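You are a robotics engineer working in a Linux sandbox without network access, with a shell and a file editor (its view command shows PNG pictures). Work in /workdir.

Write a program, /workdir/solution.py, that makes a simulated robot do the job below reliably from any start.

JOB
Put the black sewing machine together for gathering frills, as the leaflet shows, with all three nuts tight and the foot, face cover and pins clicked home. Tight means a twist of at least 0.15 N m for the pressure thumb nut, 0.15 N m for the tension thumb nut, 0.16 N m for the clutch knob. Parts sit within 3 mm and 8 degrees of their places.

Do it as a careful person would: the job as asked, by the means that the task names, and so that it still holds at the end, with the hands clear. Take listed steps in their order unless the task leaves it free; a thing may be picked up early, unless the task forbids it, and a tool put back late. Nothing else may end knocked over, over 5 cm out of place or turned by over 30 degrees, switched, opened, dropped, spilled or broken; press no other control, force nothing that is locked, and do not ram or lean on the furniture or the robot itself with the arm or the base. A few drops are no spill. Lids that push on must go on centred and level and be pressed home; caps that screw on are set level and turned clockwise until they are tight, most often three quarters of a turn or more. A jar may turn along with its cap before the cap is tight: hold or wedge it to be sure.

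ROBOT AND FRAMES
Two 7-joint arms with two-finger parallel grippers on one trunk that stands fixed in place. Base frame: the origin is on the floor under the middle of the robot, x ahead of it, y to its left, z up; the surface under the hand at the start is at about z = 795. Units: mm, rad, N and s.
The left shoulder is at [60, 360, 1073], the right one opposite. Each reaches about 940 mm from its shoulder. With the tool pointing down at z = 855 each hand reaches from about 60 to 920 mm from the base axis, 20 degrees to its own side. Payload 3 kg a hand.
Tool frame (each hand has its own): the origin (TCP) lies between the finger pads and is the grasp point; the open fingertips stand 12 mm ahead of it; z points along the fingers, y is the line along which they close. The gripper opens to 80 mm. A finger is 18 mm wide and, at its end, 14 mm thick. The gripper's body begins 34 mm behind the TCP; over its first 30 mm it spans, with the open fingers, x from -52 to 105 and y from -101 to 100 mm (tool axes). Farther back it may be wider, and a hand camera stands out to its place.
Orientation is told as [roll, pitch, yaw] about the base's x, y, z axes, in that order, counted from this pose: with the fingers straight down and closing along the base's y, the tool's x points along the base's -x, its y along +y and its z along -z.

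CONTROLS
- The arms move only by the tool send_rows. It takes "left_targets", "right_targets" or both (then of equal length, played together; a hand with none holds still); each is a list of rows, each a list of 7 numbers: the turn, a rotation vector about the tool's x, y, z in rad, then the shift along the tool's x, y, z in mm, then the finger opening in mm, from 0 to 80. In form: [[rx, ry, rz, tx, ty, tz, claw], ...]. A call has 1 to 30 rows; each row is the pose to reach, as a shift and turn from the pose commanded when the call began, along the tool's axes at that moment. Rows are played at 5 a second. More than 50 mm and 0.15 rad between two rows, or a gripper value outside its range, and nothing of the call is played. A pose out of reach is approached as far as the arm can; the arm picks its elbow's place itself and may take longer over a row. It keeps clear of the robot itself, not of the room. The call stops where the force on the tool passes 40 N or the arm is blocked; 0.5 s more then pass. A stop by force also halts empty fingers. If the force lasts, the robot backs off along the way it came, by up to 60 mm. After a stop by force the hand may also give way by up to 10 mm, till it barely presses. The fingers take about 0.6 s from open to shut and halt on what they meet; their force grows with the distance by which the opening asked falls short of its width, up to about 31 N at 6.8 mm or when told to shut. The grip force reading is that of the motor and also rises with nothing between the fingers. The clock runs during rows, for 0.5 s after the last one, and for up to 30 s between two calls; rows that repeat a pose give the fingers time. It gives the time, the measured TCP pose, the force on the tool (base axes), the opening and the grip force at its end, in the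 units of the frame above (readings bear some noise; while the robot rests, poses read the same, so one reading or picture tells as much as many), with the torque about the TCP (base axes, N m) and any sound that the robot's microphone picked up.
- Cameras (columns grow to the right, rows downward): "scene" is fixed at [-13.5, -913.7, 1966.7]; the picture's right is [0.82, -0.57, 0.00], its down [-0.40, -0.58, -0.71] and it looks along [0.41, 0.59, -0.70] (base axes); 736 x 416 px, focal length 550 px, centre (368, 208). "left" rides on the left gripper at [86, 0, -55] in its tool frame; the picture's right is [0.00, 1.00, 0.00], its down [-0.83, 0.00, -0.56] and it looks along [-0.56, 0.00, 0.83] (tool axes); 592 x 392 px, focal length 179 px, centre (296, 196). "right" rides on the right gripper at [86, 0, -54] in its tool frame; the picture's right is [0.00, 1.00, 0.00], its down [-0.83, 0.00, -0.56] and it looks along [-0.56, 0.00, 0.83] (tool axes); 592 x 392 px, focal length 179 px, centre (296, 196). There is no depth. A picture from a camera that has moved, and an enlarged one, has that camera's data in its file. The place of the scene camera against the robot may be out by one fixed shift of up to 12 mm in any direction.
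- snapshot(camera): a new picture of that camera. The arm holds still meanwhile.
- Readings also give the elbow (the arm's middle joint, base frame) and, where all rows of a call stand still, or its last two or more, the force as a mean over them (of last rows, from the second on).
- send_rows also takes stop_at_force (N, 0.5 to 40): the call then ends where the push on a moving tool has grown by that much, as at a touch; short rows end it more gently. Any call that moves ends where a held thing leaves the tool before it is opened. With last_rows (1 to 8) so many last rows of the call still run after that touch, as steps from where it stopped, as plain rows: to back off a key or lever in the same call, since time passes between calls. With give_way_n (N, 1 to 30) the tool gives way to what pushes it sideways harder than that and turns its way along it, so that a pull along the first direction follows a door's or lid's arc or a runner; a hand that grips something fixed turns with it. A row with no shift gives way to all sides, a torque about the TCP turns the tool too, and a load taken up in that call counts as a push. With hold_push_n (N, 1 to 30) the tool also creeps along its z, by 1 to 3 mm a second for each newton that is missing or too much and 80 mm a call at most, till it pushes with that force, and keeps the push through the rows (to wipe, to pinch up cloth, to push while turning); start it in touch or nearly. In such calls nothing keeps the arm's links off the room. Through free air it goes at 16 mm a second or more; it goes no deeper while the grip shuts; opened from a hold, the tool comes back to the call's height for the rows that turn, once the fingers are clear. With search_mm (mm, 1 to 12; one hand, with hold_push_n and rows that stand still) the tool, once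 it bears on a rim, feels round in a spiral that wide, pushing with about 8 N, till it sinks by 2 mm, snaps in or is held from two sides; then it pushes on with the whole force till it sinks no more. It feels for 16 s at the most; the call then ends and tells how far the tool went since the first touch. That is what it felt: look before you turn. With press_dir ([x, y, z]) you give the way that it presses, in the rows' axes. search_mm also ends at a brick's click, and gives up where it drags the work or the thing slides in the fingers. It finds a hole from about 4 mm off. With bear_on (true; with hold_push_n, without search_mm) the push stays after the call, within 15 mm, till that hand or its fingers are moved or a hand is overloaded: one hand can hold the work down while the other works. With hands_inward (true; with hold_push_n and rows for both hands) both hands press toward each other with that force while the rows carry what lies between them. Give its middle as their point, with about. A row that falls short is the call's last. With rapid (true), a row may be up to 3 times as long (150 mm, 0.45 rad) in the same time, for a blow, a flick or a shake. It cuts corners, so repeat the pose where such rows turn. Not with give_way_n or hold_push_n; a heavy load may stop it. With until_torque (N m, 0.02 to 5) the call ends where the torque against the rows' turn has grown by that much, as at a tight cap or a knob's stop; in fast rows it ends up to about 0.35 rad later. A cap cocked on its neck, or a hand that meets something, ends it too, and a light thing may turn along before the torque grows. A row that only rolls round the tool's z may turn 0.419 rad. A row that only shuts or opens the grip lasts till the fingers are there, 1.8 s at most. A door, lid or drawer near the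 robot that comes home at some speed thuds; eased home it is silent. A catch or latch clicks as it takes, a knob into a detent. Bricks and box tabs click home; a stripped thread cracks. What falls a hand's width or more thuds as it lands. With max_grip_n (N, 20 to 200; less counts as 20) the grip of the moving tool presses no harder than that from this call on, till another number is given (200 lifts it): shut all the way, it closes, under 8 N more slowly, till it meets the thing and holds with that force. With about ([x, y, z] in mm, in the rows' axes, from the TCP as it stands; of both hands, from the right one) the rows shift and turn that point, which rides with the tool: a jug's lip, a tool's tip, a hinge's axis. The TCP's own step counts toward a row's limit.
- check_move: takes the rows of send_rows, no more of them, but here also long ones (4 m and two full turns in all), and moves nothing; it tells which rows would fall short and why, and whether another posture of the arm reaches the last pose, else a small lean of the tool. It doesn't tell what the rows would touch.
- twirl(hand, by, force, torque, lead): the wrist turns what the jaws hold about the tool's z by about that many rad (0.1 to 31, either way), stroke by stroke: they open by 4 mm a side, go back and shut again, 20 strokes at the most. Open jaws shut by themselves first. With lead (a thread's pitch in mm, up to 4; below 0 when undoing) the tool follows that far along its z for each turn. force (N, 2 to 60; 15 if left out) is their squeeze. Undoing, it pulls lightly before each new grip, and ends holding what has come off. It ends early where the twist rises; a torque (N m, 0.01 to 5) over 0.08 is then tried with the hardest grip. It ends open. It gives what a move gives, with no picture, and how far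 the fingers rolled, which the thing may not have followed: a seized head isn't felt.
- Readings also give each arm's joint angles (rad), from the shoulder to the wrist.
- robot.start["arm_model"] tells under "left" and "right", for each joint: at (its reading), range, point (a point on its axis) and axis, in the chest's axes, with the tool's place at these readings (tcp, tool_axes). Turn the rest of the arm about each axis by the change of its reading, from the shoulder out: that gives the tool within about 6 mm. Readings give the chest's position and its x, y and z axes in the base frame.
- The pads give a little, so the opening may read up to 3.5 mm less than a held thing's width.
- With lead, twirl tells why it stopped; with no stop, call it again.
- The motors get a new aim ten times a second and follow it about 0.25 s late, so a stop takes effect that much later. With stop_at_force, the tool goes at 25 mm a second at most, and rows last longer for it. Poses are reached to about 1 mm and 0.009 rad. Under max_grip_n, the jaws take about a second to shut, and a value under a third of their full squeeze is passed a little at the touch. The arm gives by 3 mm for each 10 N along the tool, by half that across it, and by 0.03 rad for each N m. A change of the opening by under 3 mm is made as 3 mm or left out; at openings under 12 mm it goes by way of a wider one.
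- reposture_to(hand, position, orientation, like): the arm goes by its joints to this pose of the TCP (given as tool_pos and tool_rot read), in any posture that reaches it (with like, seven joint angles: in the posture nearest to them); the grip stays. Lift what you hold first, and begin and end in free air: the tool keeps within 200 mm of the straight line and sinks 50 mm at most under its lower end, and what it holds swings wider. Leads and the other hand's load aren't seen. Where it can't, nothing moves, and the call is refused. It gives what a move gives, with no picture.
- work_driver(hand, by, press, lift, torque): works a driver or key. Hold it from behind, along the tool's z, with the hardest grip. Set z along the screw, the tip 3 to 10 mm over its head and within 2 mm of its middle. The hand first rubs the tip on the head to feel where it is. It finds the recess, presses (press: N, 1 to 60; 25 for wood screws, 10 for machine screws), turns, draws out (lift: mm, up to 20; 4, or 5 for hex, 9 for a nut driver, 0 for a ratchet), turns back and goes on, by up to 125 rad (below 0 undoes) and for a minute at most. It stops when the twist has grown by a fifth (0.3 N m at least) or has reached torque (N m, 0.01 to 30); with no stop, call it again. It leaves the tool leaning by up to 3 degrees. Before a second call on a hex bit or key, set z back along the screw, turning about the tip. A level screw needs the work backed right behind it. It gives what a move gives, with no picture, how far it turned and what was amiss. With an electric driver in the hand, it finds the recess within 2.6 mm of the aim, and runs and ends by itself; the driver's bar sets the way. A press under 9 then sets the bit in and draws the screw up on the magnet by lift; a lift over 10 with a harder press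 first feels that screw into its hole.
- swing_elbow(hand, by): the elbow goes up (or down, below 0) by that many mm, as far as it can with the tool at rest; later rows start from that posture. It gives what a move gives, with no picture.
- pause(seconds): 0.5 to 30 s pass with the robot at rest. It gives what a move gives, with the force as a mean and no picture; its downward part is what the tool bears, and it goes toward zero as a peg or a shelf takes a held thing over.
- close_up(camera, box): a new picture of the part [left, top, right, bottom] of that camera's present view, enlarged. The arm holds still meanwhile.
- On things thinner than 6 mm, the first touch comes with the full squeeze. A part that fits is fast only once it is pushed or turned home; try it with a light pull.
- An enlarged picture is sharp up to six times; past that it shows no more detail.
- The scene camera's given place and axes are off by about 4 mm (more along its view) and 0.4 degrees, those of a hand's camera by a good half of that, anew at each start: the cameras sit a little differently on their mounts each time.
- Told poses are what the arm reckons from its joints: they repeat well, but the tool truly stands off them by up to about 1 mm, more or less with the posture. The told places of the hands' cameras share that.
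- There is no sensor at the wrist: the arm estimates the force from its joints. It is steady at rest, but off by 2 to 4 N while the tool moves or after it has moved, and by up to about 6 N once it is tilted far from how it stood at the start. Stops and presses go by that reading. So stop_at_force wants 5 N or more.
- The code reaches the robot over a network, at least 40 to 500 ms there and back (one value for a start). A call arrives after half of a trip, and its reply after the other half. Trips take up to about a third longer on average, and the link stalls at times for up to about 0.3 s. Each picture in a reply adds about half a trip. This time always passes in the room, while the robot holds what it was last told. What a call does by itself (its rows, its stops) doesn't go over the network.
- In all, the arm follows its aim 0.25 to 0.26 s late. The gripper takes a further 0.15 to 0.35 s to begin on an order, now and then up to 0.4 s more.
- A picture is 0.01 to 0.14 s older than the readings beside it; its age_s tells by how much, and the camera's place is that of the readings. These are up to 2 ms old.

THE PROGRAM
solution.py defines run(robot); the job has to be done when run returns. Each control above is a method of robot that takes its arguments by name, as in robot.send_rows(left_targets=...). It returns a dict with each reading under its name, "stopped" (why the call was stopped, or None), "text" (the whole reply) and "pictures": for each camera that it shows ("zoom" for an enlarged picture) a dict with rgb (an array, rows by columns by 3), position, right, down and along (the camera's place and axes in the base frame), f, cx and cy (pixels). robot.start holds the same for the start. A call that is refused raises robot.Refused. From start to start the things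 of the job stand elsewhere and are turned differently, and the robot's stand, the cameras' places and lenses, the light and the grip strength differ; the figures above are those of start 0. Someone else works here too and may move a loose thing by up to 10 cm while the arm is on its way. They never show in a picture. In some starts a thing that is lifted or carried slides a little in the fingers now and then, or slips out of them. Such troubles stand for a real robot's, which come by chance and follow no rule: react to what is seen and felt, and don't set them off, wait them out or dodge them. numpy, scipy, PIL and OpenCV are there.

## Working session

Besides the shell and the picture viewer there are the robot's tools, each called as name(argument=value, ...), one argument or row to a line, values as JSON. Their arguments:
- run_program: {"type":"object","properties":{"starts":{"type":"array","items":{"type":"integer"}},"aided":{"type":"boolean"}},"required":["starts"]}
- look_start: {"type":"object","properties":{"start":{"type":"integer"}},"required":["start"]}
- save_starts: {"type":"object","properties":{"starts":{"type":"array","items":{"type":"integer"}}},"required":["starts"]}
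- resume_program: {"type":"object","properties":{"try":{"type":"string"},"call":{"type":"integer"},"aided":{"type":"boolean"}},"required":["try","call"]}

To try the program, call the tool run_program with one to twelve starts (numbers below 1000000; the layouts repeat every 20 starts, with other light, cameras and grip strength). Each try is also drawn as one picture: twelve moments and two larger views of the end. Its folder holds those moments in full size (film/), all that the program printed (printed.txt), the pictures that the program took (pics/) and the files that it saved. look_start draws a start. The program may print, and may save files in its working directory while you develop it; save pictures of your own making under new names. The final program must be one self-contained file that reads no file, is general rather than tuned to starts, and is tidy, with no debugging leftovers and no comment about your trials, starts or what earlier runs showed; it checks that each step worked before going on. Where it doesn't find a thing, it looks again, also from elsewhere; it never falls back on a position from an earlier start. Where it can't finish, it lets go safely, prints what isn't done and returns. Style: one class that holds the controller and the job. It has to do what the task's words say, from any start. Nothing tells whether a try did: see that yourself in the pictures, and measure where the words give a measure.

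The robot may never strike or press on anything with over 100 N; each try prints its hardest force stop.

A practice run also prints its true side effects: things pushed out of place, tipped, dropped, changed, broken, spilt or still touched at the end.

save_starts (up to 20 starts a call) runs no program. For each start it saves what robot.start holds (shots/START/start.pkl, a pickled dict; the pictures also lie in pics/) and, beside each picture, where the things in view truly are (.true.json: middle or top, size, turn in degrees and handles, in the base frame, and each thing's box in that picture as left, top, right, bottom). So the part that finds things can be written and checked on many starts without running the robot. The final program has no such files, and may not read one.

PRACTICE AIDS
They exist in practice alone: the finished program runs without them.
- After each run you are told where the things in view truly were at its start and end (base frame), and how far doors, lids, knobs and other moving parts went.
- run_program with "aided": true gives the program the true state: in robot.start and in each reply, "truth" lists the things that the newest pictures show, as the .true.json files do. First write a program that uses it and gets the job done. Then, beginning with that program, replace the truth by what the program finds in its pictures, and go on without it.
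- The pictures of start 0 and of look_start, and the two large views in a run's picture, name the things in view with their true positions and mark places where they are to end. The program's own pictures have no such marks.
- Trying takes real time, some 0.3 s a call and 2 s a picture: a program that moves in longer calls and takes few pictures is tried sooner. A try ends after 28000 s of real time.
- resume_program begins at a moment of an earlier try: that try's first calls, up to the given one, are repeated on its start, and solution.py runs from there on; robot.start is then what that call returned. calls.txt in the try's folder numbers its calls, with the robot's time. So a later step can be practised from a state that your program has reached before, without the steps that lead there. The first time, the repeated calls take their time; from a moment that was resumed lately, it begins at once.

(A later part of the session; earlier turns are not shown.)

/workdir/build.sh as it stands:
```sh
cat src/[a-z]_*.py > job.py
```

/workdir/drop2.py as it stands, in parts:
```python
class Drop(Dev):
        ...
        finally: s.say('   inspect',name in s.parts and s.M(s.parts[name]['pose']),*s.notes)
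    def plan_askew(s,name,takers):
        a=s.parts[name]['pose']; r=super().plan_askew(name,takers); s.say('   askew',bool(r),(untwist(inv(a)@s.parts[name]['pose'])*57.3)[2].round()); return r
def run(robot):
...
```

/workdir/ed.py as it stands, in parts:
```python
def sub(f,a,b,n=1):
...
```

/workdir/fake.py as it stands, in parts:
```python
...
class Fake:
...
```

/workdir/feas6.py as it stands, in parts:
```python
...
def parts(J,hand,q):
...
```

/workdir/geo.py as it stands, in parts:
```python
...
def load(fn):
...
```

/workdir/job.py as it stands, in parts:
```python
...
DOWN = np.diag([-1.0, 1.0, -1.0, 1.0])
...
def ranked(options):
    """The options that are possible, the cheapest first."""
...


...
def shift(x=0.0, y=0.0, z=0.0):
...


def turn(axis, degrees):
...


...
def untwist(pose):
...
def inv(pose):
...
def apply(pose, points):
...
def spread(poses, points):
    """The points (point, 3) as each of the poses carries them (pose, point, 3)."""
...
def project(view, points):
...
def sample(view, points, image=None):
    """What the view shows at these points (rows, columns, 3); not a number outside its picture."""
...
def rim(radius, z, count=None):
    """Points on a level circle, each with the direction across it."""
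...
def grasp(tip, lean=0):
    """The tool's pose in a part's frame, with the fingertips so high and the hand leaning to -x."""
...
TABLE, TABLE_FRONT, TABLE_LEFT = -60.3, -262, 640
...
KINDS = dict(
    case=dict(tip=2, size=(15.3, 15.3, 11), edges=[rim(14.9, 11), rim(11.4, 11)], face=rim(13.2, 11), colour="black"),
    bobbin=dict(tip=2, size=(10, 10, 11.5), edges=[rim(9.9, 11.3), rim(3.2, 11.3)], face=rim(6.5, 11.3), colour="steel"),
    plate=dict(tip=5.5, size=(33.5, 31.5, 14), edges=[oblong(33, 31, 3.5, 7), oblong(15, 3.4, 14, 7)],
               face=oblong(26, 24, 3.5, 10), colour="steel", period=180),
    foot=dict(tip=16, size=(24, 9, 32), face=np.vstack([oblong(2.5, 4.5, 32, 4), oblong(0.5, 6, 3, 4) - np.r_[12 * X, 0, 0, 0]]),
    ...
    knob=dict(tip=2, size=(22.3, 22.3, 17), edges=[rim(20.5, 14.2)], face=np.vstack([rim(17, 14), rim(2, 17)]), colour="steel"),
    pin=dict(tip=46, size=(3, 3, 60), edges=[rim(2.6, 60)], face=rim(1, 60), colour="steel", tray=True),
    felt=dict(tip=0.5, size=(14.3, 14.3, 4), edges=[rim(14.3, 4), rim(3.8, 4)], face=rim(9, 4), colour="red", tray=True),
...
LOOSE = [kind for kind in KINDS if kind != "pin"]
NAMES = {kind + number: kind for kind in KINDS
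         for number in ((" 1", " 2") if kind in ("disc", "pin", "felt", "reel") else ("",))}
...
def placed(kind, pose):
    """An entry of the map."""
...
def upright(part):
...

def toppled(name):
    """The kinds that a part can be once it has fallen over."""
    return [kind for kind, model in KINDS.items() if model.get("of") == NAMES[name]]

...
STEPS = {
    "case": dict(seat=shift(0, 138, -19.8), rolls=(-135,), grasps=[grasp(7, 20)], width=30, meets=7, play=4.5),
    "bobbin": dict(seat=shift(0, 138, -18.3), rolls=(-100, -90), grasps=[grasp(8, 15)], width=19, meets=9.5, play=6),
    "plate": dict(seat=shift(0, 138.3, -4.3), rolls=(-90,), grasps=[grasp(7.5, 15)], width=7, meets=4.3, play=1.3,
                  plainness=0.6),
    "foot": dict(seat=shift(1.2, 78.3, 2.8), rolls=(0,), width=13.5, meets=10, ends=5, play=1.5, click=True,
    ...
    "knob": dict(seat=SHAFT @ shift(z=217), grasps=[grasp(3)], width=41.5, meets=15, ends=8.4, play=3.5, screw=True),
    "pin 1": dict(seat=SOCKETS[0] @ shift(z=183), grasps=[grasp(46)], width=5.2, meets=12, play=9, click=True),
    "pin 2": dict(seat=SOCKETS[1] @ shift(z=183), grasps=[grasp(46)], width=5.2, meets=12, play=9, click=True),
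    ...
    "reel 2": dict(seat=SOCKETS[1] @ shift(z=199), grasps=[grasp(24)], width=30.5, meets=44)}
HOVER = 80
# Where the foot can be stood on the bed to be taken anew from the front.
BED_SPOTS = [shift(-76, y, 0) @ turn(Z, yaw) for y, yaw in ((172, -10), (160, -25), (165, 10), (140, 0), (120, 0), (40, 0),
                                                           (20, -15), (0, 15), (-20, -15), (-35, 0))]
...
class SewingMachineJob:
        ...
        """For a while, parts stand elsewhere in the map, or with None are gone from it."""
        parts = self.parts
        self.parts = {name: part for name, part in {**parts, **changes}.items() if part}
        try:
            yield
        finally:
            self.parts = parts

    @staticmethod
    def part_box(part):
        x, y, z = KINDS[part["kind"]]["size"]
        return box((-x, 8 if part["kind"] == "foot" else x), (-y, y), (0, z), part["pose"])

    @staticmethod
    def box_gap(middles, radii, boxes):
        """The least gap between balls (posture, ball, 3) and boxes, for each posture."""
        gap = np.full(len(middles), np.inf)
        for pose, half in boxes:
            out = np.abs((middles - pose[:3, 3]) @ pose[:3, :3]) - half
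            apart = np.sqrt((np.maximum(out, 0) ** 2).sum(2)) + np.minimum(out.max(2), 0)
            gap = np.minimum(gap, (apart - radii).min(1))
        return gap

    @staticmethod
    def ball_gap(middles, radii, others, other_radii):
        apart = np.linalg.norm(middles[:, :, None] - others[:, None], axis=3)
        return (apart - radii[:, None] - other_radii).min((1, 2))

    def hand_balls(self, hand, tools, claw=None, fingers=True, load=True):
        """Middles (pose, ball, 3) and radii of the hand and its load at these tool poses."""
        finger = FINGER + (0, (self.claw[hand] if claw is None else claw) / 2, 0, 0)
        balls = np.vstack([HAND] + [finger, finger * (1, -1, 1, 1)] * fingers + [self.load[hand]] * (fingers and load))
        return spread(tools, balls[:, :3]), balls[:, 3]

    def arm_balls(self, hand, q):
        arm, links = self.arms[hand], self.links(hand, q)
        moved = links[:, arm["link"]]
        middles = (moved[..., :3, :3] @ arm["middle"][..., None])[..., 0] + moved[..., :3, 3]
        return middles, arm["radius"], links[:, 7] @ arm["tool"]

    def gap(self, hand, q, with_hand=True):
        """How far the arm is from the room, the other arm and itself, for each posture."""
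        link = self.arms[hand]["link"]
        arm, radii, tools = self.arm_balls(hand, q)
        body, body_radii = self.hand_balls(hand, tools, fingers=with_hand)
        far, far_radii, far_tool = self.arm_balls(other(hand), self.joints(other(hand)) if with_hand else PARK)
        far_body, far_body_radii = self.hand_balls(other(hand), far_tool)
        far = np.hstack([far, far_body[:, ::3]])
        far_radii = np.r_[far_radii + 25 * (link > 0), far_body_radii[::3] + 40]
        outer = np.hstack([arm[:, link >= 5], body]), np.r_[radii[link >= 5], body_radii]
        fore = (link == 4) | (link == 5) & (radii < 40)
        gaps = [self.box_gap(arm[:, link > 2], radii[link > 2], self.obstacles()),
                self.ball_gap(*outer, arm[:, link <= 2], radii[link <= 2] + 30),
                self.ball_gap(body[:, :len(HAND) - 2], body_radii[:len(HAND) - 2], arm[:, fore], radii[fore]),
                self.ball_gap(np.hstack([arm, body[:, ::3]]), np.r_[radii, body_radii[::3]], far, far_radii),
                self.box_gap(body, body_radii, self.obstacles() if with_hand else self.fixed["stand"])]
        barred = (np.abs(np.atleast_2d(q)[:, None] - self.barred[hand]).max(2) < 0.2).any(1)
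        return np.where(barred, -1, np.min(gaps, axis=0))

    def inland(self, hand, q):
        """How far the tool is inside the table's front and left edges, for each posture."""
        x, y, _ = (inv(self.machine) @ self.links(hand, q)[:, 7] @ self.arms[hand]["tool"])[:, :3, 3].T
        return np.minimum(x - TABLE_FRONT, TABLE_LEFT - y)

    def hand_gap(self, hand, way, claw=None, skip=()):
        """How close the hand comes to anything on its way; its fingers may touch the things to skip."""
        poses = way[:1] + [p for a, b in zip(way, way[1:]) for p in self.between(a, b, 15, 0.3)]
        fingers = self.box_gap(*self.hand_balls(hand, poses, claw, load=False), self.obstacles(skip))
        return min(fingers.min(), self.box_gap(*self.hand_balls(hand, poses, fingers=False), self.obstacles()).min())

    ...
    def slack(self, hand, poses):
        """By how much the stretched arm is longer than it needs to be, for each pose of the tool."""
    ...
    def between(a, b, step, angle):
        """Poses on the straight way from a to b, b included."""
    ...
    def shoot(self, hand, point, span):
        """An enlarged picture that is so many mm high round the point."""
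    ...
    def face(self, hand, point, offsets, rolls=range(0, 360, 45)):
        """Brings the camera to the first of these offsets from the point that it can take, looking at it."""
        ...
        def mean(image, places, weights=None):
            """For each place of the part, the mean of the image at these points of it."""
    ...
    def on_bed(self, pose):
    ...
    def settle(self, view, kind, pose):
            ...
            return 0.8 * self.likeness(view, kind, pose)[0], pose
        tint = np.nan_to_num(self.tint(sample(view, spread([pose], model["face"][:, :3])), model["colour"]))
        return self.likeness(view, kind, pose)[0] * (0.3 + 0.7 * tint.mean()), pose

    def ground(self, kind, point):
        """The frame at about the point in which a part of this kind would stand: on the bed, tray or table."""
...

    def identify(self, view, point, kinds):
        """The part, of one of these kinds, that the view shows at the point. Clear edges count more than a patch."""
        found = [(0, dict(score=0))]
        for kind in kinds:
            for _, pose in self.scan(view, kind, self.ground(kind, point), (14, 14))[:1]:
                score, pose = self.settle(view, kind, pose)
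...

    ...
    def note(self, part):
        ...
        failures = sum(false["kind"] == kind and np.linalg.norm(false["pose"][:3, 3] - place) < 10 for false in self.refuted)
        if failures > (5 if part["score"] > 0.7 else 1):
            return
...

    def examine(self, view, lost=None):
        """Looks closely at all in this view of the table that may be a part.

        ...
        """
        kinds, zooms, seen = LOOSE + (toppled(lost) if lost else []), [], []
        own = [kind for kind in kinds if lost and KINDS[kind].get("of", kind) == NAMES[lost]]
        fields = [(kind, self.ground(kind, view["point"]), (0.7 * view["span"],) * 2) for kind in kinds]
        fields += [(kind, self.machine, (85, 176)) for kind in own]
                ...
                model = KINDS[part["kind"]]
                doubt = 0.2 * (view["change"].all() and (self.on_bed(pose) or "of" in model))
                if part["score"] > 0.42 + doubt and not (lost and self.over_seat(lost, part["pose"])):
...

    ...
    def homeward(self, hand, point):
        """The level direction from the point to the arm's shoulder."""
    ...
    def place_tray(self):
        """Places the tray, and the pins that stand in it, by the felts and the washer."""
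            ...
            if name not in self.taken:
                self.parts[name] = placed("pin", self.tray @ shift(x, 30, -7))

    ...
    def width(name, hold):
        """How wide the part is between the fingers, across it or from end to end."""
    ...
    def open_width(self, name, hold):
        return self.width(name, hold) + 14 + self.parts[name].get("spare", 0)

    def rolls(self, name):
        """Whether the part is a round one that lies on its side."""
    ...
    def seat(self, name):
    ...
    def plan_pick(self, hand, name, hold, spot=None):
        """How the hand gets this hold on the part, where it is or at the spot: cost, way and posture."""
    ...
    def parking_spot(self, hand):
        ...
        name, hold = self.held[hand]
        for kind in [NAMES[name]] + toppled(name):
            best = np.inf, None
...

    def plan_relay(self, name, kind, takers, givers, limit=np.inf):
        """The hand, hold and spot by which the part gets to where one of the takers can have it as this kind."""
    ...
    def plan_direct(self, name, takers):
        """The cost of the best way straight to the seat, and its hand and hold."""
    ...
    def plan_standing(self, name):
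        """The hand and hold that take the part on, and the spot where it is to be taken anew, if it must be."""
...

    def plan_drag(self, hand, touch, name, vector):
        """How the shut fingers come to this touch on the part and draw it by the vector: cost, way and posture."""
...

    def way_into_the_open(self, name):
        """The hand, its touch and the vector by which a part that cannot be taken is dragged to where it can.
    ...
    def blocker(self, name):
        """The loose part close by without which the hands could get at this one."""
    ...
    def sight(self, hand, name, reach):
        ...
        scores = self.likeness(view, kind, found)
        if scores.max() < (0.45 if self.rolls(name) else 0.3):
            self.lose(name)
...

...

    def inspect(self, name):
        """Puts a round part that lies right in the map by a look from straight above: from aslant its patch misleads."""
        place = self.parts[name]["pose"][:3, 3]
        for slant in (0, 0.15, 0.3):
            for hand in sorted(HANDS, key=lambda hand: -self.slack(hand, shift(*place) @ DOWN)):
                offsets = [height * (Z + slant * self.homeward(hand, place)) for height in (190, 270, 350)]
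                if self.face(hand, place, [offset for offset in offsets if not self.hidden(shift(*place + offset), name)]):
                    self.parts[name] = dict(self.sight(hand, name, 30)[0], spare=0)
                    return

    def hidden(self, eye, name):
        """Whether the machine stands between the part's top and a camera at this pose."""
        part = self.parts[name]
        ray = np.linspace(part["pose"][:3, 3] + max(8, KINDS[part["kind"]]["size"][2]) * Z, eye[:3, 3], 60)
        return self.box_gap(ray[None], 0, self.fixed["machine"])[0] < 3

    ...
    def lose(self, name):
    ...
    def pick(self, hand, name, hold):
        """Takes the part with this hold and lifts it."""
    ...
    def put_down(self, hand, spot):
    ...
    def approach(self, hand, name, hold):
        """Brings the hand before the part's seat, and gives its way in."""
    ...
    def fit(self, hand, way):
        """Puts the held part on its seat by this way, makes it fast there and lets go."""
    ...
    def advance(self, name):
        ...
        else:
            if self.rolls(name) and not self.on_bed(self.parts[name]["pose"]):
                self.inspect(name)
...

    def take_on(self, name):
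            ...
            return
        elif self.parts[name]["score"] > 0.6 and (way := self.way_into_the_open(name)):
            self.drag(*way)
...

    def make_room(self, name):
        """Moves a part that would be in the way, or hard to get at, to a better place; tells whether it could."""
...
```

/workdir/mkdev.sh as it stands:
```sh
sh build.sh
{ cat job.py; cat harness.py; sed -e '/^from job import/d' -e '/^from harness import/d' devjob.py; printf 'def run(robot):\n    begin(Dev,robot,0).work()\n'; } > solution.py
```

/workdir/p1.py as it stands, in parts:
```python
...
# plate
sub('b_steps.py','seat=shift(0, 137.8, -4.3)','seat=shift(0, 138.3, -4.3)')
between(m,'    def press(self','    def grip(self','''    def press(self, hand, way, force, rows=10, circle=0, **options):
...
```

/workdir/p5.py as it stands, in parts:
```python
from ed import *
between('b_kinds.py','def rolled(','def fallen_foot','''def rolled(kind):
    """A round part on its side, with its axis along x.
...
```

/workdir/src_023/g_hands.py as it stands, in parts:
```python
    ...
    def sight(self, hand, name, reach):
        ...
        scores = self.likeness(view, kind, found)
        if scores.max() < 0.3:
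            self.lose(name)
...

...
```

```bash
cd /workdir; cat devjob.py; cat fake.py; cat t_c1.py; cat t_d1.py; cat ed.py
```

```text
"""Practice wrapper: logs views and state."""
from job import *
from harness import *
import sys
class Dev(SewingMachineJob):
    def shoot(s,hand,point,span):
        v=super().shoot(hand,point,span)
        f=sys._getframe(1); tags=[]
        while f and len(tags)<3: tags.append(f.f_code.co_name); f=f.f_back
        pickle.dump(dict({k:x for k,x in v.items() if k not in('rgb','change')},n=s.robot.n,tags=tags,tool=s.tool(hand),machine=s.machine,doing=getattr(s,'doing',None),truth=s.robot.truth,held=dict(getattr(s,'held',{}))),open('views.log','ab'))
        return v
    def say(s,*a): print(f"#{s.robot.n} {s.now['time']:.0f}s",*a,file=open('trace.txt','a'))
    def M(s,p): return apply(inv(s.machine),p[:3,3]).round(1).tolist()
    def advance(s,name):
        s.doing=name; return super().advance(name)
    def attempt(s,action,*a):
        def logged(*a):
            try: action(*a)
            except Exception as e:
                s.say('!!',action.__name__,*[x for x in a if isinstance(x,str)],type(e).__name__,str(e)[:90])
                if not isinstance(e,(RuntimeError,LookupError)): import traceback; traceback.print_exc()
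                raise
        return super().attempt(logged,*a)
    def search(s,name):
        s.say('>> search',name,s.M(s.last_seen[name]) if name in s.last_seen else ''); super().search(name)
        s.say('>> found',*((s.parts[name]['kind'],s.M(s.parts[name]['pose']),round(float(s.parts[name]['score']),2)) if name in s.parts else ['nothing']),'DONE'*(name in s.done))
    def check_seat(s,hand,name):
        n=len(s.doubted); s.fitting0=s.fitting; s.fitting=None
        try: super().check_seat(hand,name)
        finally: s.fitting=s.fitting0
        if len(s.doubted)>n: s.say('>> doubted',name,'done' if name in s.done else 'UNDONE')
    def seen_seated(s,hand,name,depth):
        r=super().seen_seated(hand,name,depth)
        if not r or depth>9: s.say('>> seen_seated',name,r)
        return r
    def drag(s,hand,touch,name,vector):
        s.notes=[]; a=s.M(s.parts[name]['pose'])
        try: super().drag(hand,touch,name,vector)
        finally: s.say('>> drag',name,hand[0],a,vector.round(),name in s.parts and s.M(s.parts[name]['pose']),*s.notes)
    def resume(s,name): s.say('>> resume',name); return super().resume(name)
    def work(s):
        t=time.time(); super().work(); s.say('>> end',len(s.done),'wall',round(time.time()-t),'cpu',round(time.process_time()))
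    def make_room(s,name):
        s.doing=name; s.say('make_room',name); r=super().make_room(name); r or s.say('>> no relay'); return r
    def survey(s):
        super().survey(); pickle.dump(state(s),open('map.pkl','wb'))
        s.say('survey',s.machine[:3,3].round(1),'missing',[n for n in NAMES if n not in s.parts],'low',{n:round(float(p['score']),2) for n,p in s.parts.items() if p['score']<0.55})
    def pick(s,hand,name,hold):
        s.notes=[]; at=s.M(s.parts[name]['pose'])
        try: return super().pick(hand,name,hold)
        finally: s.say('pick',name,hand[0],f'lean{np.degrees(np.arccos(-hold[2,2])):.0f}',at,*s.notes,'o',s.now[hand+'_opening'])
    def sight(s,hand,name,reach):
        a=s.parts[name]['pose']; s.notes=getattr(s,'notes',[]); b,v=super().sight(hand,name,reach); e=(v['pose']-a)[:3,3]
        s.notes.append(f"[{b['score']:.2f} {np.linalg.norm(a[:3,3]-b['pose'][:3,3]):.1f} {np.degrees(np.arccos(unit(e)[2])):.0f}d]"+(f"sh{s.shade(v,b['pose']):.2f}" if name[:4]=='reel' and reach<10 else '')); return b,v
    def put_down(s,hand,spot):
        name=s.held[hand][0]; s.notes=[]; super().put_down(hand,spot); s.say('   put',name,s.M(s.parts[name]['pose']),*s.notes)
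    def call(s,control,hand,**k):
        q0=s.joints(hand); m0=np.array(s.now[hand+'_moment']); r=super().call(control,hand,**k)
        if 'until_torque' in k and hasattr(s,'notes'): s.notes.append('U(%s roll %.2f M %.2f>%.2f)'%('stop' if r['stopped'] else 'free',s.joints(hand)[6]-q0[6],m0@s.tool(hand)[:3,2],r[hand+'_moment']@s.tool(hand)[:3,2])+r.get('heard','')); return r
        if getattr(s,'fitting',None) and ('stop_at_force' in k or 'hold_push_n' in k or control=='twirl'):
            n,hold=s.fitting; P=inv(s.seat(n))@s.tool(hand)@inv(hold); F=s.seat(n)[:3,:3].T@r[hand+'_ft_force']
            s.notes.append(('S%d'%k['search_mm'] if 'search_mm' in k else 'P' if 'hold_push_n' in k else 'T%.1f'%r['fingers rolled'] if control=='twirl' else 'stop' if r['stopped'] else 'free')+'(%.1f %.1f %.1f|%.0f %.0f %.0f)'%(*P[:3,3],*F)+r.get('heard',''))
        elif r.get('heard') or r['stopped'] and 'changed by' not in r['stopped']: s.say('      >>',control,hand,r['stopped'] and r['stopped'].split('): ')[-1][:50],r.get('heard',''),s.M(s.tool(hand)))
        return r
    def fit(s,hand,way):
        s.notes=[]; s.fitting=s.held[hand]; name=s.fitting[0]
        try: return super().fit(hand,way)
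        finally: s.say('   fit',name,hand[0],*s.notes); s.fitting=None
def views(run):
    import glob,cv2
    d=glob.glob(f'/workdir/runs/{run}')[0]; f=open(d+'/views.log','rb'); out=[]; fs=sorted(glob.glob(d+'/pics/*zoom.png'),key=lambda f:int(f.split('/')[-1].split('_')[0]))
    while True:
        try: v=pickle.load(f)
        except EOFError: return out
        v['fn']=fs[len(out)] if len(out)<len(fs) else None; out.append(v)
def rgb(v):
    if 'rgb' not in v: v['rgb']=cv2.imread(v['fn'])[:,:,::-1].astype(np.float32)
    v.setdefault('change',np.ones(v['rgb'].shape[:2],np.float32))
    return v
def state(J): return {k:getattr(J,k) for k in('machine','mount','bias','fixed','parts')}
"""A kinematic stand-in for the robot, to try the planner offline."""
from job import *
import pickle,copy
class Fake:
    class Refused(Exception): pass
    def __init__(s,k):
        s.start=pickle.load(open(f'/workdir/shots/{k%20}/start.pkl','rb')); s.now=dict(s.start); s.J=SewingMachineJob(s); s.calls=0
    def set(s,h,q,dt):
        P=s.J.links(h,q)[0,7]@s.J.arms[h]['tool']; s.calls+=1
        s.now=dict(s.now); s.now.update({h+'_joint angles':list(q),h+'_tool_pos':list(P[:3,3]),h+'_tool_rot':roll_pitch_yaw(P@DOWN),'time':round(s.now['time']+dt,1),'stopped':None}); s.J.now=s.now; return s.now
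    def reposture_to(s,hand,position,orientation,like): return s.set(hand,np.array(like),1+np.abs(np.array(like)-s.J.joints(hand)).max()*1.3)
    def send_rows(s,**k):
        h='left' if 'left_targets' in k else 'right'; P=s.J.tool(h); q=s.J.joints(h)
        for r in k[h+'_targets']: q=s.J.solve(h,P@twist(r[:6]),q,4)[0][0]
        s.now=dict(s.now); s.now[h+'_opening']=r[6]
        return s.set(h,q,0.8+0.2*len(k[h+'_targets']))
    def close_up(s,camera,box):
        p=dict(s.start['pictures'][camera]); C=s.J.tool(camera)@s.J.lens[camera]
        p.update(position=C[:3,3],right=C[:3,0],down=C[:3,1],along=C[:3,2]); return dict(pictures=dict(zoom=p))
from fake import *
import time
np.set_printoptions(precision=2,suppress=True,linewidth=200)
for run,k,xy in (('028_start243',3,(125.5,116)),('028_start256',16,(231,71.5))):
  for yaw in (0,45,90,135):
    F=Fake(k); J=F.J; J.__dict__.update(pickle.load(open(f'runs/{run}/map.pkl','rb'))); J.place_tray()
    for n in list(STEPS)[:14]: J.parts[n]=placed(NAMES[n],J.seat(n)); J.done.append(n)
    x=xy[0] if yaw or k!=3 else 133
    name='pin 1'; J.parts[name]=p0=placed('lying pin',J.machine@shift(x,xy[1],TABLE)@turn(Z,yaw))
    t=time.time(); r=J.plan(name); 
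    if r:
        d=untwist(inv(p0['pose'])@J.parts[name]['pose']); G=upright(p0)@r[1]
        print(run,yaw,r[0],'lean',np.degrees(np.arccos(-G[2,2])).round(),'skew',np.degrees(d[2]).round(),'along',d[3].round(),r[2] and apply(inv(J.machine),r[2]['pose'][:3,3]),J.plan_pick(r[0],name,r[1])[0],round(time.time()-t))
    else:
        print(run,yaw,r,round(time.time()-t)); r=J.way_into_the_open(name); print("  drag",r and (r[0],r[3].round(),apply(inv(J.machine)@p0["pose"]@r[1],12*Z),np.degrees(np.arccos(-r[1][2,2])).round()),round(time.time()-t),flush=True)
"""lying pin detection on logged views (no change info)"""
from fake import *
from devjob import views,rgb
from geo import save,sheet
import sys,re,glob
np.set_printoptions(precision=1,suppress=True,linewidth=200)
F=Fake(3); J=F.J; ims=[]; labs=[]
for run in sys.argv[1:]:
    J.__dict__.update(pickle.load(open(f'runs/{run}/map.pkl','rb'))); J.place_tray()
    T=open(f'runs/{run}/trace.txt').read(); V=views(run); done=[]
    for m in re.finditer(r'#(\d+) \d+s >> found lying pin \[(.*), (.*), (.*)\]',T):
        b=int(m[1]); p=np.array([float(m[k]) for k in (2,3,4)])
        if any(np.linalg.norm(p-q)<25 for q in done): continue
        done.append(p); P=apply(J.machine,p)
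        c=[v for v in V if b-25<=v['n']<=b+8 and v['tags'][0] in('examine','sight') and np.linalg.norm(v['point']-P)<45]
        for v in c[:1]+c[1:][-1:]:
            rgb(v); out=[]
            for s0,pose in J.scan(v,'lying pin',J.machine@shift(*p),(35,35))[:3]:
                s,pose=J.settle(v,'lying pin',pose); out.append((s,s0,pose))
            im=v['rgb'].astype(np.uint8).copy()
            out.sort(key=lambda o:-o[0])
            for k,(s,s0,pose) in enumerate(out):
                cv2.polylines(im,[project(v,apply(pose,[(-30,-5,3),(30,-5,3),(30,5,3),(-30,5,3)])).astype(np.int32)],True,(0,255,0) if k==0 else (255,0,0),1)
            c0=np.clip(project(v,P).astype(int),(170,150),(422,242)); ims.append(im[c0[1]-150:c0[1]+150,c0[0]-170:c0[0]+170].astype(np.float32)); labs.append(f"{run[-3:]} "+' '.join(f"{s:.2f}({s0:.2f})" for s,s0,_ in out))
print(len(ims)); save('v/a.png',sheet(ims[:25],5,labs[:25]))
def sub(f,a,b,n=1):
    s=open('/workdir/src/'+f).read(); assert s.count(a)>=1,(f,a); assert n==0 or s.count(a)==n,(f,a,s.count(a)); open('/workdir/src/'+f,'w').write(s.replace(a,b))
def between(f,a,b,new):
    s=open('/workdir/src/'+f).read(); i=s.index(a); j=s.index(b,i) if b else len(s); open('/workdir/src/'+f,'w').write(s[:i]+new+s[j:])
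m,d,e,f,g,h='c_motion.py','d_eyes.py','e_parts.py','f_plan.py','g_hands.py','h_job.py'
```

```bash
cd /workdir; grep -h "fit pin" runs/02[5-9]*/trace.txt runs/030*/trace.txt | cut -d' ' -f3- | cut -c1-200 | head -60; grep -h "pin.*met something\|pin.*fell short" runs/02*/trace.txt | head
```

```text
   fit pin 1 l stop(0.7 0.9 4.3|1 1 0) P(1.1 0.4 0.4|-4 2 25)snap free(0.4 -0.1 34.2|-1 1 2)
   fit pin 2 l stop(0.2 -0.4 11.2|-2 -0 1) S3(0.1 0.4 -1.0|-2 1 -0)snap P(1.2 -0.2 -1.4|-6 4 25) free(0.2 0.5 34.3|-2 1 1)
   fit pin 1 l stop(-0.3 -0.0 5.0|-0 1 0) P(0.2 -0.5 0.2|-3 4 27)snap free(0.6 -0.3 34.0|1 1 0)
   fit pin 2 l stop(-0.6 -0.1 11.2|-0 -0 -1) S3(-0.9 0.5 0.9|0 -1 -0)snap P(-0.2 -0.2 -0.3|-2 3 25) free(0.5 -0.1 34.0|0 -0 0)
   fit pin 1 r stop(-0.6 1.2 5.4|-2 0 -0) P(1.1 0.4 -1.2|-5 -1 25)snap free(0.1 0.1 33.6|-1 0 -0)
   fit pin 2 l stop(-0.1 -0.7 5.3|1 1 2) P(-0.1 -1.2 0.0|-1 3 26)snap free(-0.1 -0.3 33.5|1 2 1)
   fit pin 1 l stop(0.3 -0.5 11.4|-0 -2 1) S3(-1.1 -1.1 0.7|-0 -1 0)snap P(-0.0 -0.7 -0.3|-5 -1 27) free(-0.1 0.4 34.3|0 -1 0)
   fit pin 2 l stop(-0.1 -0.1 11.4|-1 -2 0) S3(-0.8 -0.3 5.4|-2 -2 1) stop(-0.8 -0.4 5.5|-2 -2 0) P(0.0 -0.3 0.2|-5 -4 24)snap free(0.1 -0.5 34.8|-1 -2 -1)
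   fit pin 1 l stop(0.1 -0.4 5.0|1 2 2) P(0.8 -0.7 0.1|-3 4 25)snap free(0.1 0.1 34.4|-1 -1 -0)
   fit pin 2 l
   fit pin 1 l stop(0.1 -0.2 5.7|2 -1 1) P(1.0 -0.6 0.4|-1 -1 26)snap free(0.1 -0.5 33.5|3 -2 0)
   fit pin 2 l stop(-0.5 -1.2 5.9|-0 -4 0) P(0.3 -1.0 0.7|-2 -1 25)snap free(0.6 0.3 33.9|2 -1 0)
   fit pin 1 l stop(-0.0 -0.1 5.2|1 -1 -0) P(0.2 -0.5 -0.3|-1 1 26)snap free(1.0 -0.4 34.1|-1 -1 -1)
   fit pin 2 l stop(-0.2 -1.1 4.9|0 -0 -1) P(0.9 -1.0 0.2|-3 -0 26)snap free(0.5 -0.1 34.1|1 -0 -1)
   fit pin 1 l stop(-0.6 -0.3 5.4|-1 0 2) P(0.3 -0.4 0.2|-3 1 26)snap free(0.6 0.0 35.3|-0 -0 1)
   fit pin 2 l stop(-0.4 -1.1 10.9|-1 0 1) S3(-0.2 -0.8 1.2|-1 -1 1) free(-0.4 -1.0 0.5|-3 0 7)snap P(0.8 -2.7 -0.6|-3 0 26) free(0.6 -0.1 35.5|-1 1 1)
   fit pin 1 l stop(-0.1 0.4 10.9|0 -1 2) S3(-0.4 0.7 5.2|1 -1 3) stop(-0.3 0.6 5.1|0 -1 1) P(0.9 -1.0 -0.2|-2 1 25)snap free(0.2 -0.3 35.0|-1 -0 0)
   fit pin 2 l stop(0.2 -0.8 5.6|0 0 3) P(0.6 -0.9 0.5|-1 3 25)snap free(-0.3 -0.6 34.3|-0 -0 0)
   fit pin 1 l stop(0.5 0.3 12.5|-1 -0 3) S3(0.7 0.9 6.1|-2 1 1)snap P(1.4 -0.1 4.3|-5 2 25) free(0.3 0.4 34.7|-0 1 2)
   fit pin 2 l stop(0.1 -1.1 11.4|-1 1 3) S3(-0.0 -1.3 5.8|0 1 3) stop(-0.1 -1.4 5.8|-1 1 3) P(1.0 -3.3 0.3|-1 -0 24)snap free(-0.6 -0.2 35.8|-1 0 1)
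   fit pin 1 l stop(-0.4 -0.4 12.6|-2 0 -0) S3(-1.0 -0.3 6.1|-1 0 1) stop(-0.9 -0.3 6.1|-1 0 2) P(-0.3 -0.8 1.0|-6 1 27)snap free(0.5 -0.8 35.1|-1 0 -1)
   fit pin 2 l stop(-0.1 0.6 10.7|-2 2 0) S3(-0.6 0.4 4.9|-2 -1 2) stop(-0.5 0.4 4.9|-1 -1 1) P(0.9 -0.8 -0.5|-5 1 25)snap free(-0.2 -0.7 35.2|-2 -1 0)
   fit pin 1 l stop(-0.3 -0.2 11.3|1 -0 2) S3(-0.5 0.0 0.2|1 -0 -1)snap P(0.8 -0.4 -0.9|-4 3 25) free(-0.2 0.7 35.5|1 2 0)
   fit pin 2 l stop(0.3 -0.3 5.8|1 -0 2) P(0.5 -0.6 0.6|-2 2 25)snap free(-0.3 0.1 35.7|1 1 0)
   fit pin 1 l stop(0.6 -0.9 5.9|-1 0 2) P(0.9 -1.7 0.7|-3 2 25)snap free(0.7 -0.3 34.4|-2 1 3)
   fit pin 2 l stop(0.6 -0.5 11.5|0 1 1) S3(0.4 -1.4 5.7|0 1 2) stop(0.5 -1.4 5.5|0 1 2) P(1.1 -2.9 0.4|-1 4 25)snap free(0.5 -0.6 34.4|-2 2 0)
   fit pin 1 l stop(0.3 0.3 5.6|1 0 1) P(1.9 -2.5 -0.3|-1 -1 24)snap free(0.1 -1.1 33.9|0 -0 -1)
   fit pin 2 l stop(0.1 -0.4 5.6|-1 1 -1) P(1.7 -3.0 -0.1|-2 2 27)snap free(-0.0 -1.0 35.6|1 -1 -1)
   fit pin 1 l stop(0.7 -0.2 5.7|0 -0 2) P(0.9 -0.4 0.4|-2 2 25)snap free(0.2 0.1 34.7|-1 -1 1)
   fit pin 2 l stop(0.8 -0.4 5.6|0 -1 2) P(1.4 -0.8 0.7|-3 2 27)snap free(0.4 0.4 35.2|-1 -0 1)
   fit pin 1 l stop(0.2 -0.7 6.4|-3 2 1) P(0.8 -1.3 0.4|-3 3 25)snap free(-0.4 -0.2 35.9|-3 -1 -2)
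   fit pin 2 l stop(-0.2 -0.6 5.5|-1 2 -1) P(1.0 -2.9 0.2|-4 1 25)snap free(0.8 -0.5 34.7|-2 2 -3)
   fit pin 1 l stop(0.4 -0.7 5.1|2 -2 2) P(0.2 -1.2 -0.1|4 -0 26)snap free(0.6 0.1 36.1|1 -1 1)
   fit pin 2 l stop(0.9 -1.0 11.5|4 -4 -2) S3(1.5 -0.7 5.9|4 -3 -3)snap P(4.2 -1.2 -17.3|4 -1 16) free(3.0 0.3 33.9|4 -1 -4)
   fit pin 1 l stop(0.2 -0.2 5.8|1 -0 3) P(0.7 -1.3 0.4|-0 1 27)snap free(0.0 -0.3 35.4|1 -3 -0)
   fit pin 2 l stop(-0.0 -0.6 5.6|0 -1 2) P(1.0 -1.5 0.5|-3 -1 26)snap free(1.1 -0.1 34.3|2 -1 1)
   fit pin 1 l stop(-0.0 0.2 5.9|-1 -1 3) P(0.3 -0.6 0.3|-2 -0 24)snap free(0.3 0.9 36.1|2 -1 -1)
   fit pin 2 l stop(-0.2 -0.6 10.3|1 -3 1) S3(0.4 0.0 -0.4|1 -1 -0)snap P(1.3 -0.7 -1.1|-3 3 25) free(0.5 1.0 35.7|2 -1 -0)
   fit pin 2 l stop(-0.8 0.4 9.2|-1 -3 4) S3(-0.7 0.1 3.0|-1 -4 5) stop(-0.5 -0.1 1.6|-2 -3 -1) P(-1.7 -0.1 -4.0|0 -2 24)snap free(-1.8 -0.5 33.6|-3 -3 3)
   fit pin 1 l stop(0.2 -0.3 11.5|3 1 1) S3(-3.3 0.1 9.1|4 -3 2) stop(-3.2 -0.1 7.7|4 -1 -3) P(-3.8 -0.2 -5.0|4 -2 19)snap free(0.1 -1.3 34.2|4 0 -1)
   fit pin 1 r stop(0.2 1.1 4.1|-3 1 -1) P(1.8 1.3 -16.1|-4 0 20)snap free(0.4 -0.2 33.9|-4 0 -0)
   fit pin 2 r stop(0.3 -0.3 1.5|3 3 2) P(0.9 -0.3 -4.7|5 2 25)snap free(1.1 0.1 33.8|3 5 2)
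#940 2196s !! pin 2 the left arm fell short
```

```bash
cd /workdir; cp -r src src_031a; cat > p6.py <<'EOF'
from ed import *
sub('b_kinds.py','pin=dict(tip=46, size=(3, 3, 60), edges=[rim(2.6, 60)], face=rim(1, 60), colour="steel", tray=True),',
 'pin=dict(tip=53.6, size=(3, 3, 67.6), edges=[rim(2.6, 67.6)], face=rim(1, 67.6), colour="steel"),')
sub('b_steps.py','shift(z=183), grasps=[grasp(46)]','shift(z=175.4), grasps=[grasp(53.6)]',2)
sub(e,'self.tray @ shift(x, 30, -7))','self.tray @ shift(x, 30, -14.6))')
between('b_kinds.py','def toppled(name)',None,'''def guises(name):
    """The kinds that a part can be: standing, then fallen over."""
    return [kind for kind, model in KINDS.items() if model.get("of", kind) == NAMES[name]]
''')
sub(e,'''    def identify(self, view, point, kinds):
        """The part, of one of these kinds, that the view shows at the point. Clear edges count more than a patch."""
''','''    def identify(self, view, point, kinds, reach=14):
        """The part, of one of these kinds, that the view shows near the point. Clear edges count more than a patch."""
''')
sub(e,'self.ground(kind, point), (14, 14))[:1]','self.ground(kind, point), (reach, reach))[:1]')
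sub(e,'if failures > (5 if part["score"] > 0.7 else 1):','if failures > np.interp(part["score"], (0.5, 0.7), (1, 5)):')
sub(e,'''        kinds, zooms, seen = LOOSE + (toppled(lost) if lost else []), [], []
        own = [kind for kind in kinds if lost and KINDS[kind].get("of", kind) == NAMES[lost]]
''','''        view, own = (self.unexplained(view, lost), guises(lost)) if lost else (view, [])
        kinds, zooms, seen = LOOSE + [kind for kind in own if kind not in LOOSE], [], []
''')
sub(e,'doubt = 0.2 * (view["change"].all() and','doubt = 0.2 * (view["change"].mean() > 0.7 and')
sub(e,'''    def examine(self, view, lost=None):''','''    def unexplained(self, view, name):
        """The view, in which the other parts that are surely known count as nothing new."""
        new = view["change"].copy()
        for neighbour, part in self.parts.items():
            if neighbour != name and part["score"] > 0.6:
                pose, half = self.part_box(part)
                hull = project(view, apply(pose, np.vstack([rim(1, -1, 16), rim(1, 1, 16)])[:, :3] * (half + 1)))
                cv2.fillConvexPoly(new, cv2.convexHull(hull.astype(np.int32)), 0)
        return dict(view, change=new)

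    def examine(self, view, lost=None):''')
sub(f,'return self.width(name, hold) + 14 + self.parts[name].get("spare", 0)','return min(80, self.width(name, hold) + 14 + self.parts[name].get("spare", 0))')
sub(f,'for kind in [NAMES[name]] + toppled(name):','for kind in guises(name):')
between(f,'    @staticmethod\n    def lying_hold','    def plan_drag','''    @staticmethod
    def lying_hold(part, lean, yaw=0):
        """A hold on a toppled part that keeps the lowest corner of the fingers off the ground; a pin is held by that corner."""
        tip = max(KINDS[part["kind"]]["tip"], 0.5 + 9 * np.sin(np.radians(abs(lean))))
        aside = 6.5 * np.sign(lean) * (part["kind"] == "lying pin")
        return inv(upright(part)) @ turn(Z, yaw) @ shift(aside) @ grasp(tip, lean)

    def lying_takers(self, name):
        """The hands and holds that can take the toppled part on, if it lies in the open."""
        part = self.parts[name]
        if part["kind"] == "lying pin":
            return self.takers(name, [shift(z=16) @ self.lying_hold(part, 0, yaw) for yaw in (0, 180)])
        holds = [self.lying_hold(part, lean, yaw) for yaw in (0, 180) for lean in LYING_LEANS]
        return [(0, hand, hold) for hand in HANDS for hold in holds if hold[2, 2] < -0.7]

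    def plan_toppled(self, name):
        """The same for a part that lies. A pin goes straight to its socket; the others are stood up first."""
        part, takers = self.parts[name], self.lying_takers(name)
        pin = part["kind"] == "lying pin"
        holds = [(abs(lean) / 15 * pin, self.lying_hold(part, lean, yaw)) for yaw in (0, 90, 180, 270) for lean in LYING_LEANS]
        givers = ranked((cost + self.plan_pick(hand, name, hold)[0] + self.doubt[hand], hand, hold)
                        for hand in HANDS for cost, hold in holds)
        if pin:
            cost, plan = self.plan_direct(name, takers)
            plan = cost < 16 and plan
        else:
            standing = self.takers(name) + [(6, hand, grasp(KINDS[NAMES[name]]["tip"])) for hand in HANDS]
            plan = self.plan_relay(name, NAMES[name], standing, [giver for giver in givers if giver[2][2, 2] < -0.55], 30)
        return plan or self.plan_relay(name, part["kind"], takers, givers)

    def plan_askew(self, name):
        """A relay for a round part that lies in a tight place: taken near an end, or askew so that the fingers turn it.

        The map then shows the part as it will be between the fingers.
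        """
        part, options = self.parts[name], []
        end = max(0, KINDS[part["kind"]]["size"][0] - 12)
        for along, skew in product({0, -end, end}, (0, -18, 18, -36, 36, -54, 54, -70, 70)):
            if abs(skew) < 40 or part["kind"] == "lying pin" and not along:
                spot = dict(part, pose=part["pose"] @ shift(along) @ turn(Z, skew), spare=50 * np.sin(np.radians(skew)) ** 2)
                for hand, lean in product(HANDS, (0, -20, 20, -35, 35, -50, 50)):
                    hold = self.lying_hold(part, lean)
                    cost = self.plan_pick(hand, name, hold, spot)[0] + abs(lean) / 12 + abs(skew) / 20 + abs(along) / 20
                    options.append((cost, hand, hold, spot))
        for *giver, spot in ranked(options)[:3]:
            if plan := self.plan_relay(name, part["kind"], self.lying_takers(name), [giver]):
                self.parts[name] = spot
                return plan
        return None

    def plan(self, name):
        return self.plan_standing(name) if self.parts[name]["kind"] == NAMES[name] else self.plan_toppled(name)

''')
sub('b_steps.py','HOVER = 80\n','HOVER = 80\nLYING_LEANS = 30, 18, 0, -20, -42, -52\n')
between(g,'    def inspect(self','    def hidden','''    def inspect(self, name):
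        """Puts a part that seems to lie right in the map by a look from straight above: from aslant its shape misleads."""
        place = self.parts[name]["pose"][:3, 3]
        for slant in (0, 0.15, 0.3, 0.6)[:4 if NAMES[name] == "pin" else 3]:
            for hand in sorted(HANDS, key=lambda hand: -self.slack(hand, shift(*place) @ DOWN)):
                offsets = [height * (Z + slant * self.homeward(hand, place)) for height in (190, 270, 350)]
                if self.face(hand, place, [offset for offset in offsets if not self.hidden(shift(*place + offset), name)]):
                    part = self.identify(self.unexplained(self.shoot(hand, place, 150), name), place, guises(name), 35)
                    if part["score"] < 0.4:
                        self.lose(name)
                        raise RuntimeError("it is not where it seemed to lie")
                    self.parts[name] = part
                    return

''')
sub(g,'if scores.max() < (0.45 if self.rolls(name) else 0.3):','if scores.max() < 0.3:')
between(h,'            if self.rolls(name) and not self.on_bed','        elif self.parts[name]["score"] > 0.6 and','''            if self.rolls(name) and (NAMES[name] == "pin" or not self.on_bed(self.parts[name]["pose"])):
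                self.inspect(name)
            self.take_on(name)

    def take_on(self, name):
        """Takes the part to its seat, or else nearer to being taken there."""
        plan = self.plan(name)
        if not plan and (neighbour := self.blocker(name)) and self.make_room(neighbour):
            return
        if plan := plan or self.rolls(name) and self.plan_askew(name):
            hand, hold, spot = plan
            self.pick(hand, name, hold)
            if spot:
                self.put_down(hand, spot)
            else:
                self.fit(hand, self.approach(hand, name, hold))
''')
EOF
python3 p6.py; sh build.sh; grep -n "toppled(" job.py; python3 -c "import job"; sed -i 's/def plan_askew(s,name,takers)/def plan_askew(s,name)/; s/super().plan_askew(name,takers)/super().plan_askew(name)/' drop2.py; sh dr.sh 030_start231 030_start241 030_start247 | grep -A7 "dropped pin" | head -90
```

```text
1393:    def plan_toppled(self, name):
1429:        return self.plan_standing(name) if self.parts[name]["kind"] == NAMES[name] else self.plan_toppled(name)
== dropped pin 1 [19, 6, 247]
!! dropped
>> found lying pin [4, -375] 0.5 
inspect False
!! it is not where it was
>> found lying pin [4, -374] 0.49 
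inspect False
!! it is not where it was
--
== dropped pin 2 [106, 108, 136]
!! dropped
>> found lying pin [244, -3] 0.73 
inspect [243, -2] [0.91 2.0 1d]
>> left the force on the tool passed its limit at 40 N (th [255, -12, -47]
pick pin 2 l lean90 [243, -2] o 4.5
fit pin 2 l stop(9.2) S3(3.0) stop(1.6) P(-4.0)snap free(33.6)
== RESULT pin 2 True 98
--
== dropped pin 1 [8, -6, 225]
!! dropped
>> found lying pin [337, 56] 0.74 
inspect [328, 55] [0.88 9.1 1d]
pick pin 1 l lean90 [328, 55] o 4.5
fit pin 1 l stop(11.5) S3(9.1) stop(7.7) P(-5.0)snap free(34.2)
== RESULT pin 1 True 127
pick pin 2 l [89, 252, -51] [0.58 1.2 0d] o 5.2
--
== dropped pin 2 [64, 23, 194]
!! dropped
>> found lying pin [61, -13, 0] 0.57 
askew False 0.0
!! no arm can take it to its seat
>> found lying pin [61, -13, 0] 0.58 
askew False -0.0
!! no arm can take it to its seat
--
== dropped pin 1 [11, 0, 218]
!! dropped
>> found pin [74, 280, -51] 0.62 
pick pin 1 r [74, 280, -51] o 20.2
!! it is not where it was
!! advance pin 1 LookupError the pin 1 was not found
== RESULT pin 1 LOST
pick pin 2 l [70, 242, -51] [0.68 1.3 0d] o 5.1
--
== dropped pin 2 [43, -24, 210]
!! dropped
>> found lying pin [74, -40, 0] 0.43 
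askew True 0.0
pick pin 2 r lean125 [90, -48, 0] o 4.5
put pin 2 [-175, 440]
inspect [-154, 440] [0.92 20.8 1d]
pick pin 2 r lean90 [-154, 440] o 4.5
```

```bash
cd /workdir; cat > p7.py <<'EOF'
from ed import *
sub(e,'''        view, own = (self.unexplained(view, lost), guises(lost)) if lost else (view, [])
''','''        uncompared = view["change"].all()
        view, own = (self.unexplained(view, lost), guises(lost)) if lost else (view, [])
''')
sub(e,'doubt = 0.2 * (view["change"].mean() > 0.7 and','doubt = 0.2 * (uncompared and')
sub(e,'''        tint = np.nan_to_num(self.tint(sample(view, spread([pose], model["face"][:, :3])), model["colour"]))
''','''        face = spread([pose], model["face"][:, :3])
        tint = np.nan_to_num(self.tint(sample(view, face), model["colour"])) * (sample(view, face, view["change"]) > 0)
''')
EOF
python3 p7.py; sh build.sh; cat > t_c2.py <<'EOF'
from fake import *
import time,sys
np.set_printoptions(precision=2,suppress=True,linewidth=200)
for run,k,xyz,yaws in (('030_start241',1,(61,-13,0),(90,60,0)),('030_start252',12,(120,112,TABLE),(90,60,)),('030_start247',7,(74,-40,0),(90,45)),('028_start256',16,(231,71.5,TABLE),(0,45,90))):
  for yaw in yaws:
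    F=Fake(k); J=F.J; J.__dict__.update(pickle.load(open(f'runs/{run}/map.pkl','rb'))); J.place_tray()
    for n in list(STEPS)[:14]: J.parts[n]=placed(NAMES[n],J.seat(n)); J.done.append(n)
    name='pin 1'; J.parts[name]=p0=placed('lying pin',J.machine@shift(*xyz)@turn(Z,yaw))
    t=time.time(); r=J.plan(name); how='plain'
    if not r: r=J.plan_askew(name); how='askew'
    if r:
        d=untwist(inv(p0['pose'])@J.parts[name]['pose']); G=upright(p0)@r[1]
        print(run,yaw,how,r[0],'lean',np.degrees(np.arccos(-G[2,2])).round(),'width',J.width(name,r[1]),'skew',np.degrees(d[2]).round(),'along',d[3].round(),r[2] and apply(inv(J.machine),r[2]['pose'][:3,3]),J.plan_pick(r[0],name,r[1])[0],round(time.time()-t),flush=True)
    else:
        print(run,yaw,r,round(time.time()-t)); r=J.way_into_the_open(name); print("  drag",r and (r[0],r[3].round(),apply(inv(J.machine)@p0["pose"]@r[1],12*Z),np.degrees(np.arccos(-r[1][2,2])).round()),round(time.time()-t),flush=True)
EOF
timeout 560 python3 t_c2.py
```

```text
030_start241 90 plain left lean 30.0 width 67.6 skew -0.0 along 0.0 [-175.  -285.   -60.3] 5.274077384795995 2
030_start241 60 askew left lean 50.0 width 5.2 skew -36.0 along 0.0 [-175.  -110.   -60.3] 0.7289384055984841 15
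030_start241 0 plain left lean 52.0 width 5.2 skew -0.0 along 0.0 [-175.  -285.   -60.3] 2.902111511022034 2
030_start252 90 plain left lean 42.0 width 67.6 skew -0.0 along 0.0 [225.   15.  -60.3] 2.782688175825546 4
030_start252 60 askew left lean 35.0 width 5.2 skew -36.0 along 22.0 [225.   15.  -60.3] 2.700581405035258 4
030_start247 90 plain right lean 30.0 width 67.6 skew -0.0 along 0.0 [-175.   265.   -60.3] 2.5226637993901573 2
030_start247 45 askew right lean 35.0 width 5.2 skew -36.0 along -0.0 [-175.   265.   -60.3] 1.9279988192376876 5
028_start256 0 askew left lean 50.0 width 5.2 skew -70.0 along 0.0 [-175.   -60.   -60.3] 5.209077621417769 10
028_start256 45 askew left lean 50.0 width 5.2 skew 70.0 along 0.0 [-175.   -60.   -60.3] 5.808536078525128 7
028_start256 90 askew left lean 35.0 width 5.2 skew 18.0 along 22.0 [-175.   -60.   -60.3] 6.6856778970918125 7
```

```bash
cd /workdir; cp -r src src_031; sh mkdev.sh; cat drop2.py >> solution.py; python3 -c "import solution"
```

```text
(no output)
```

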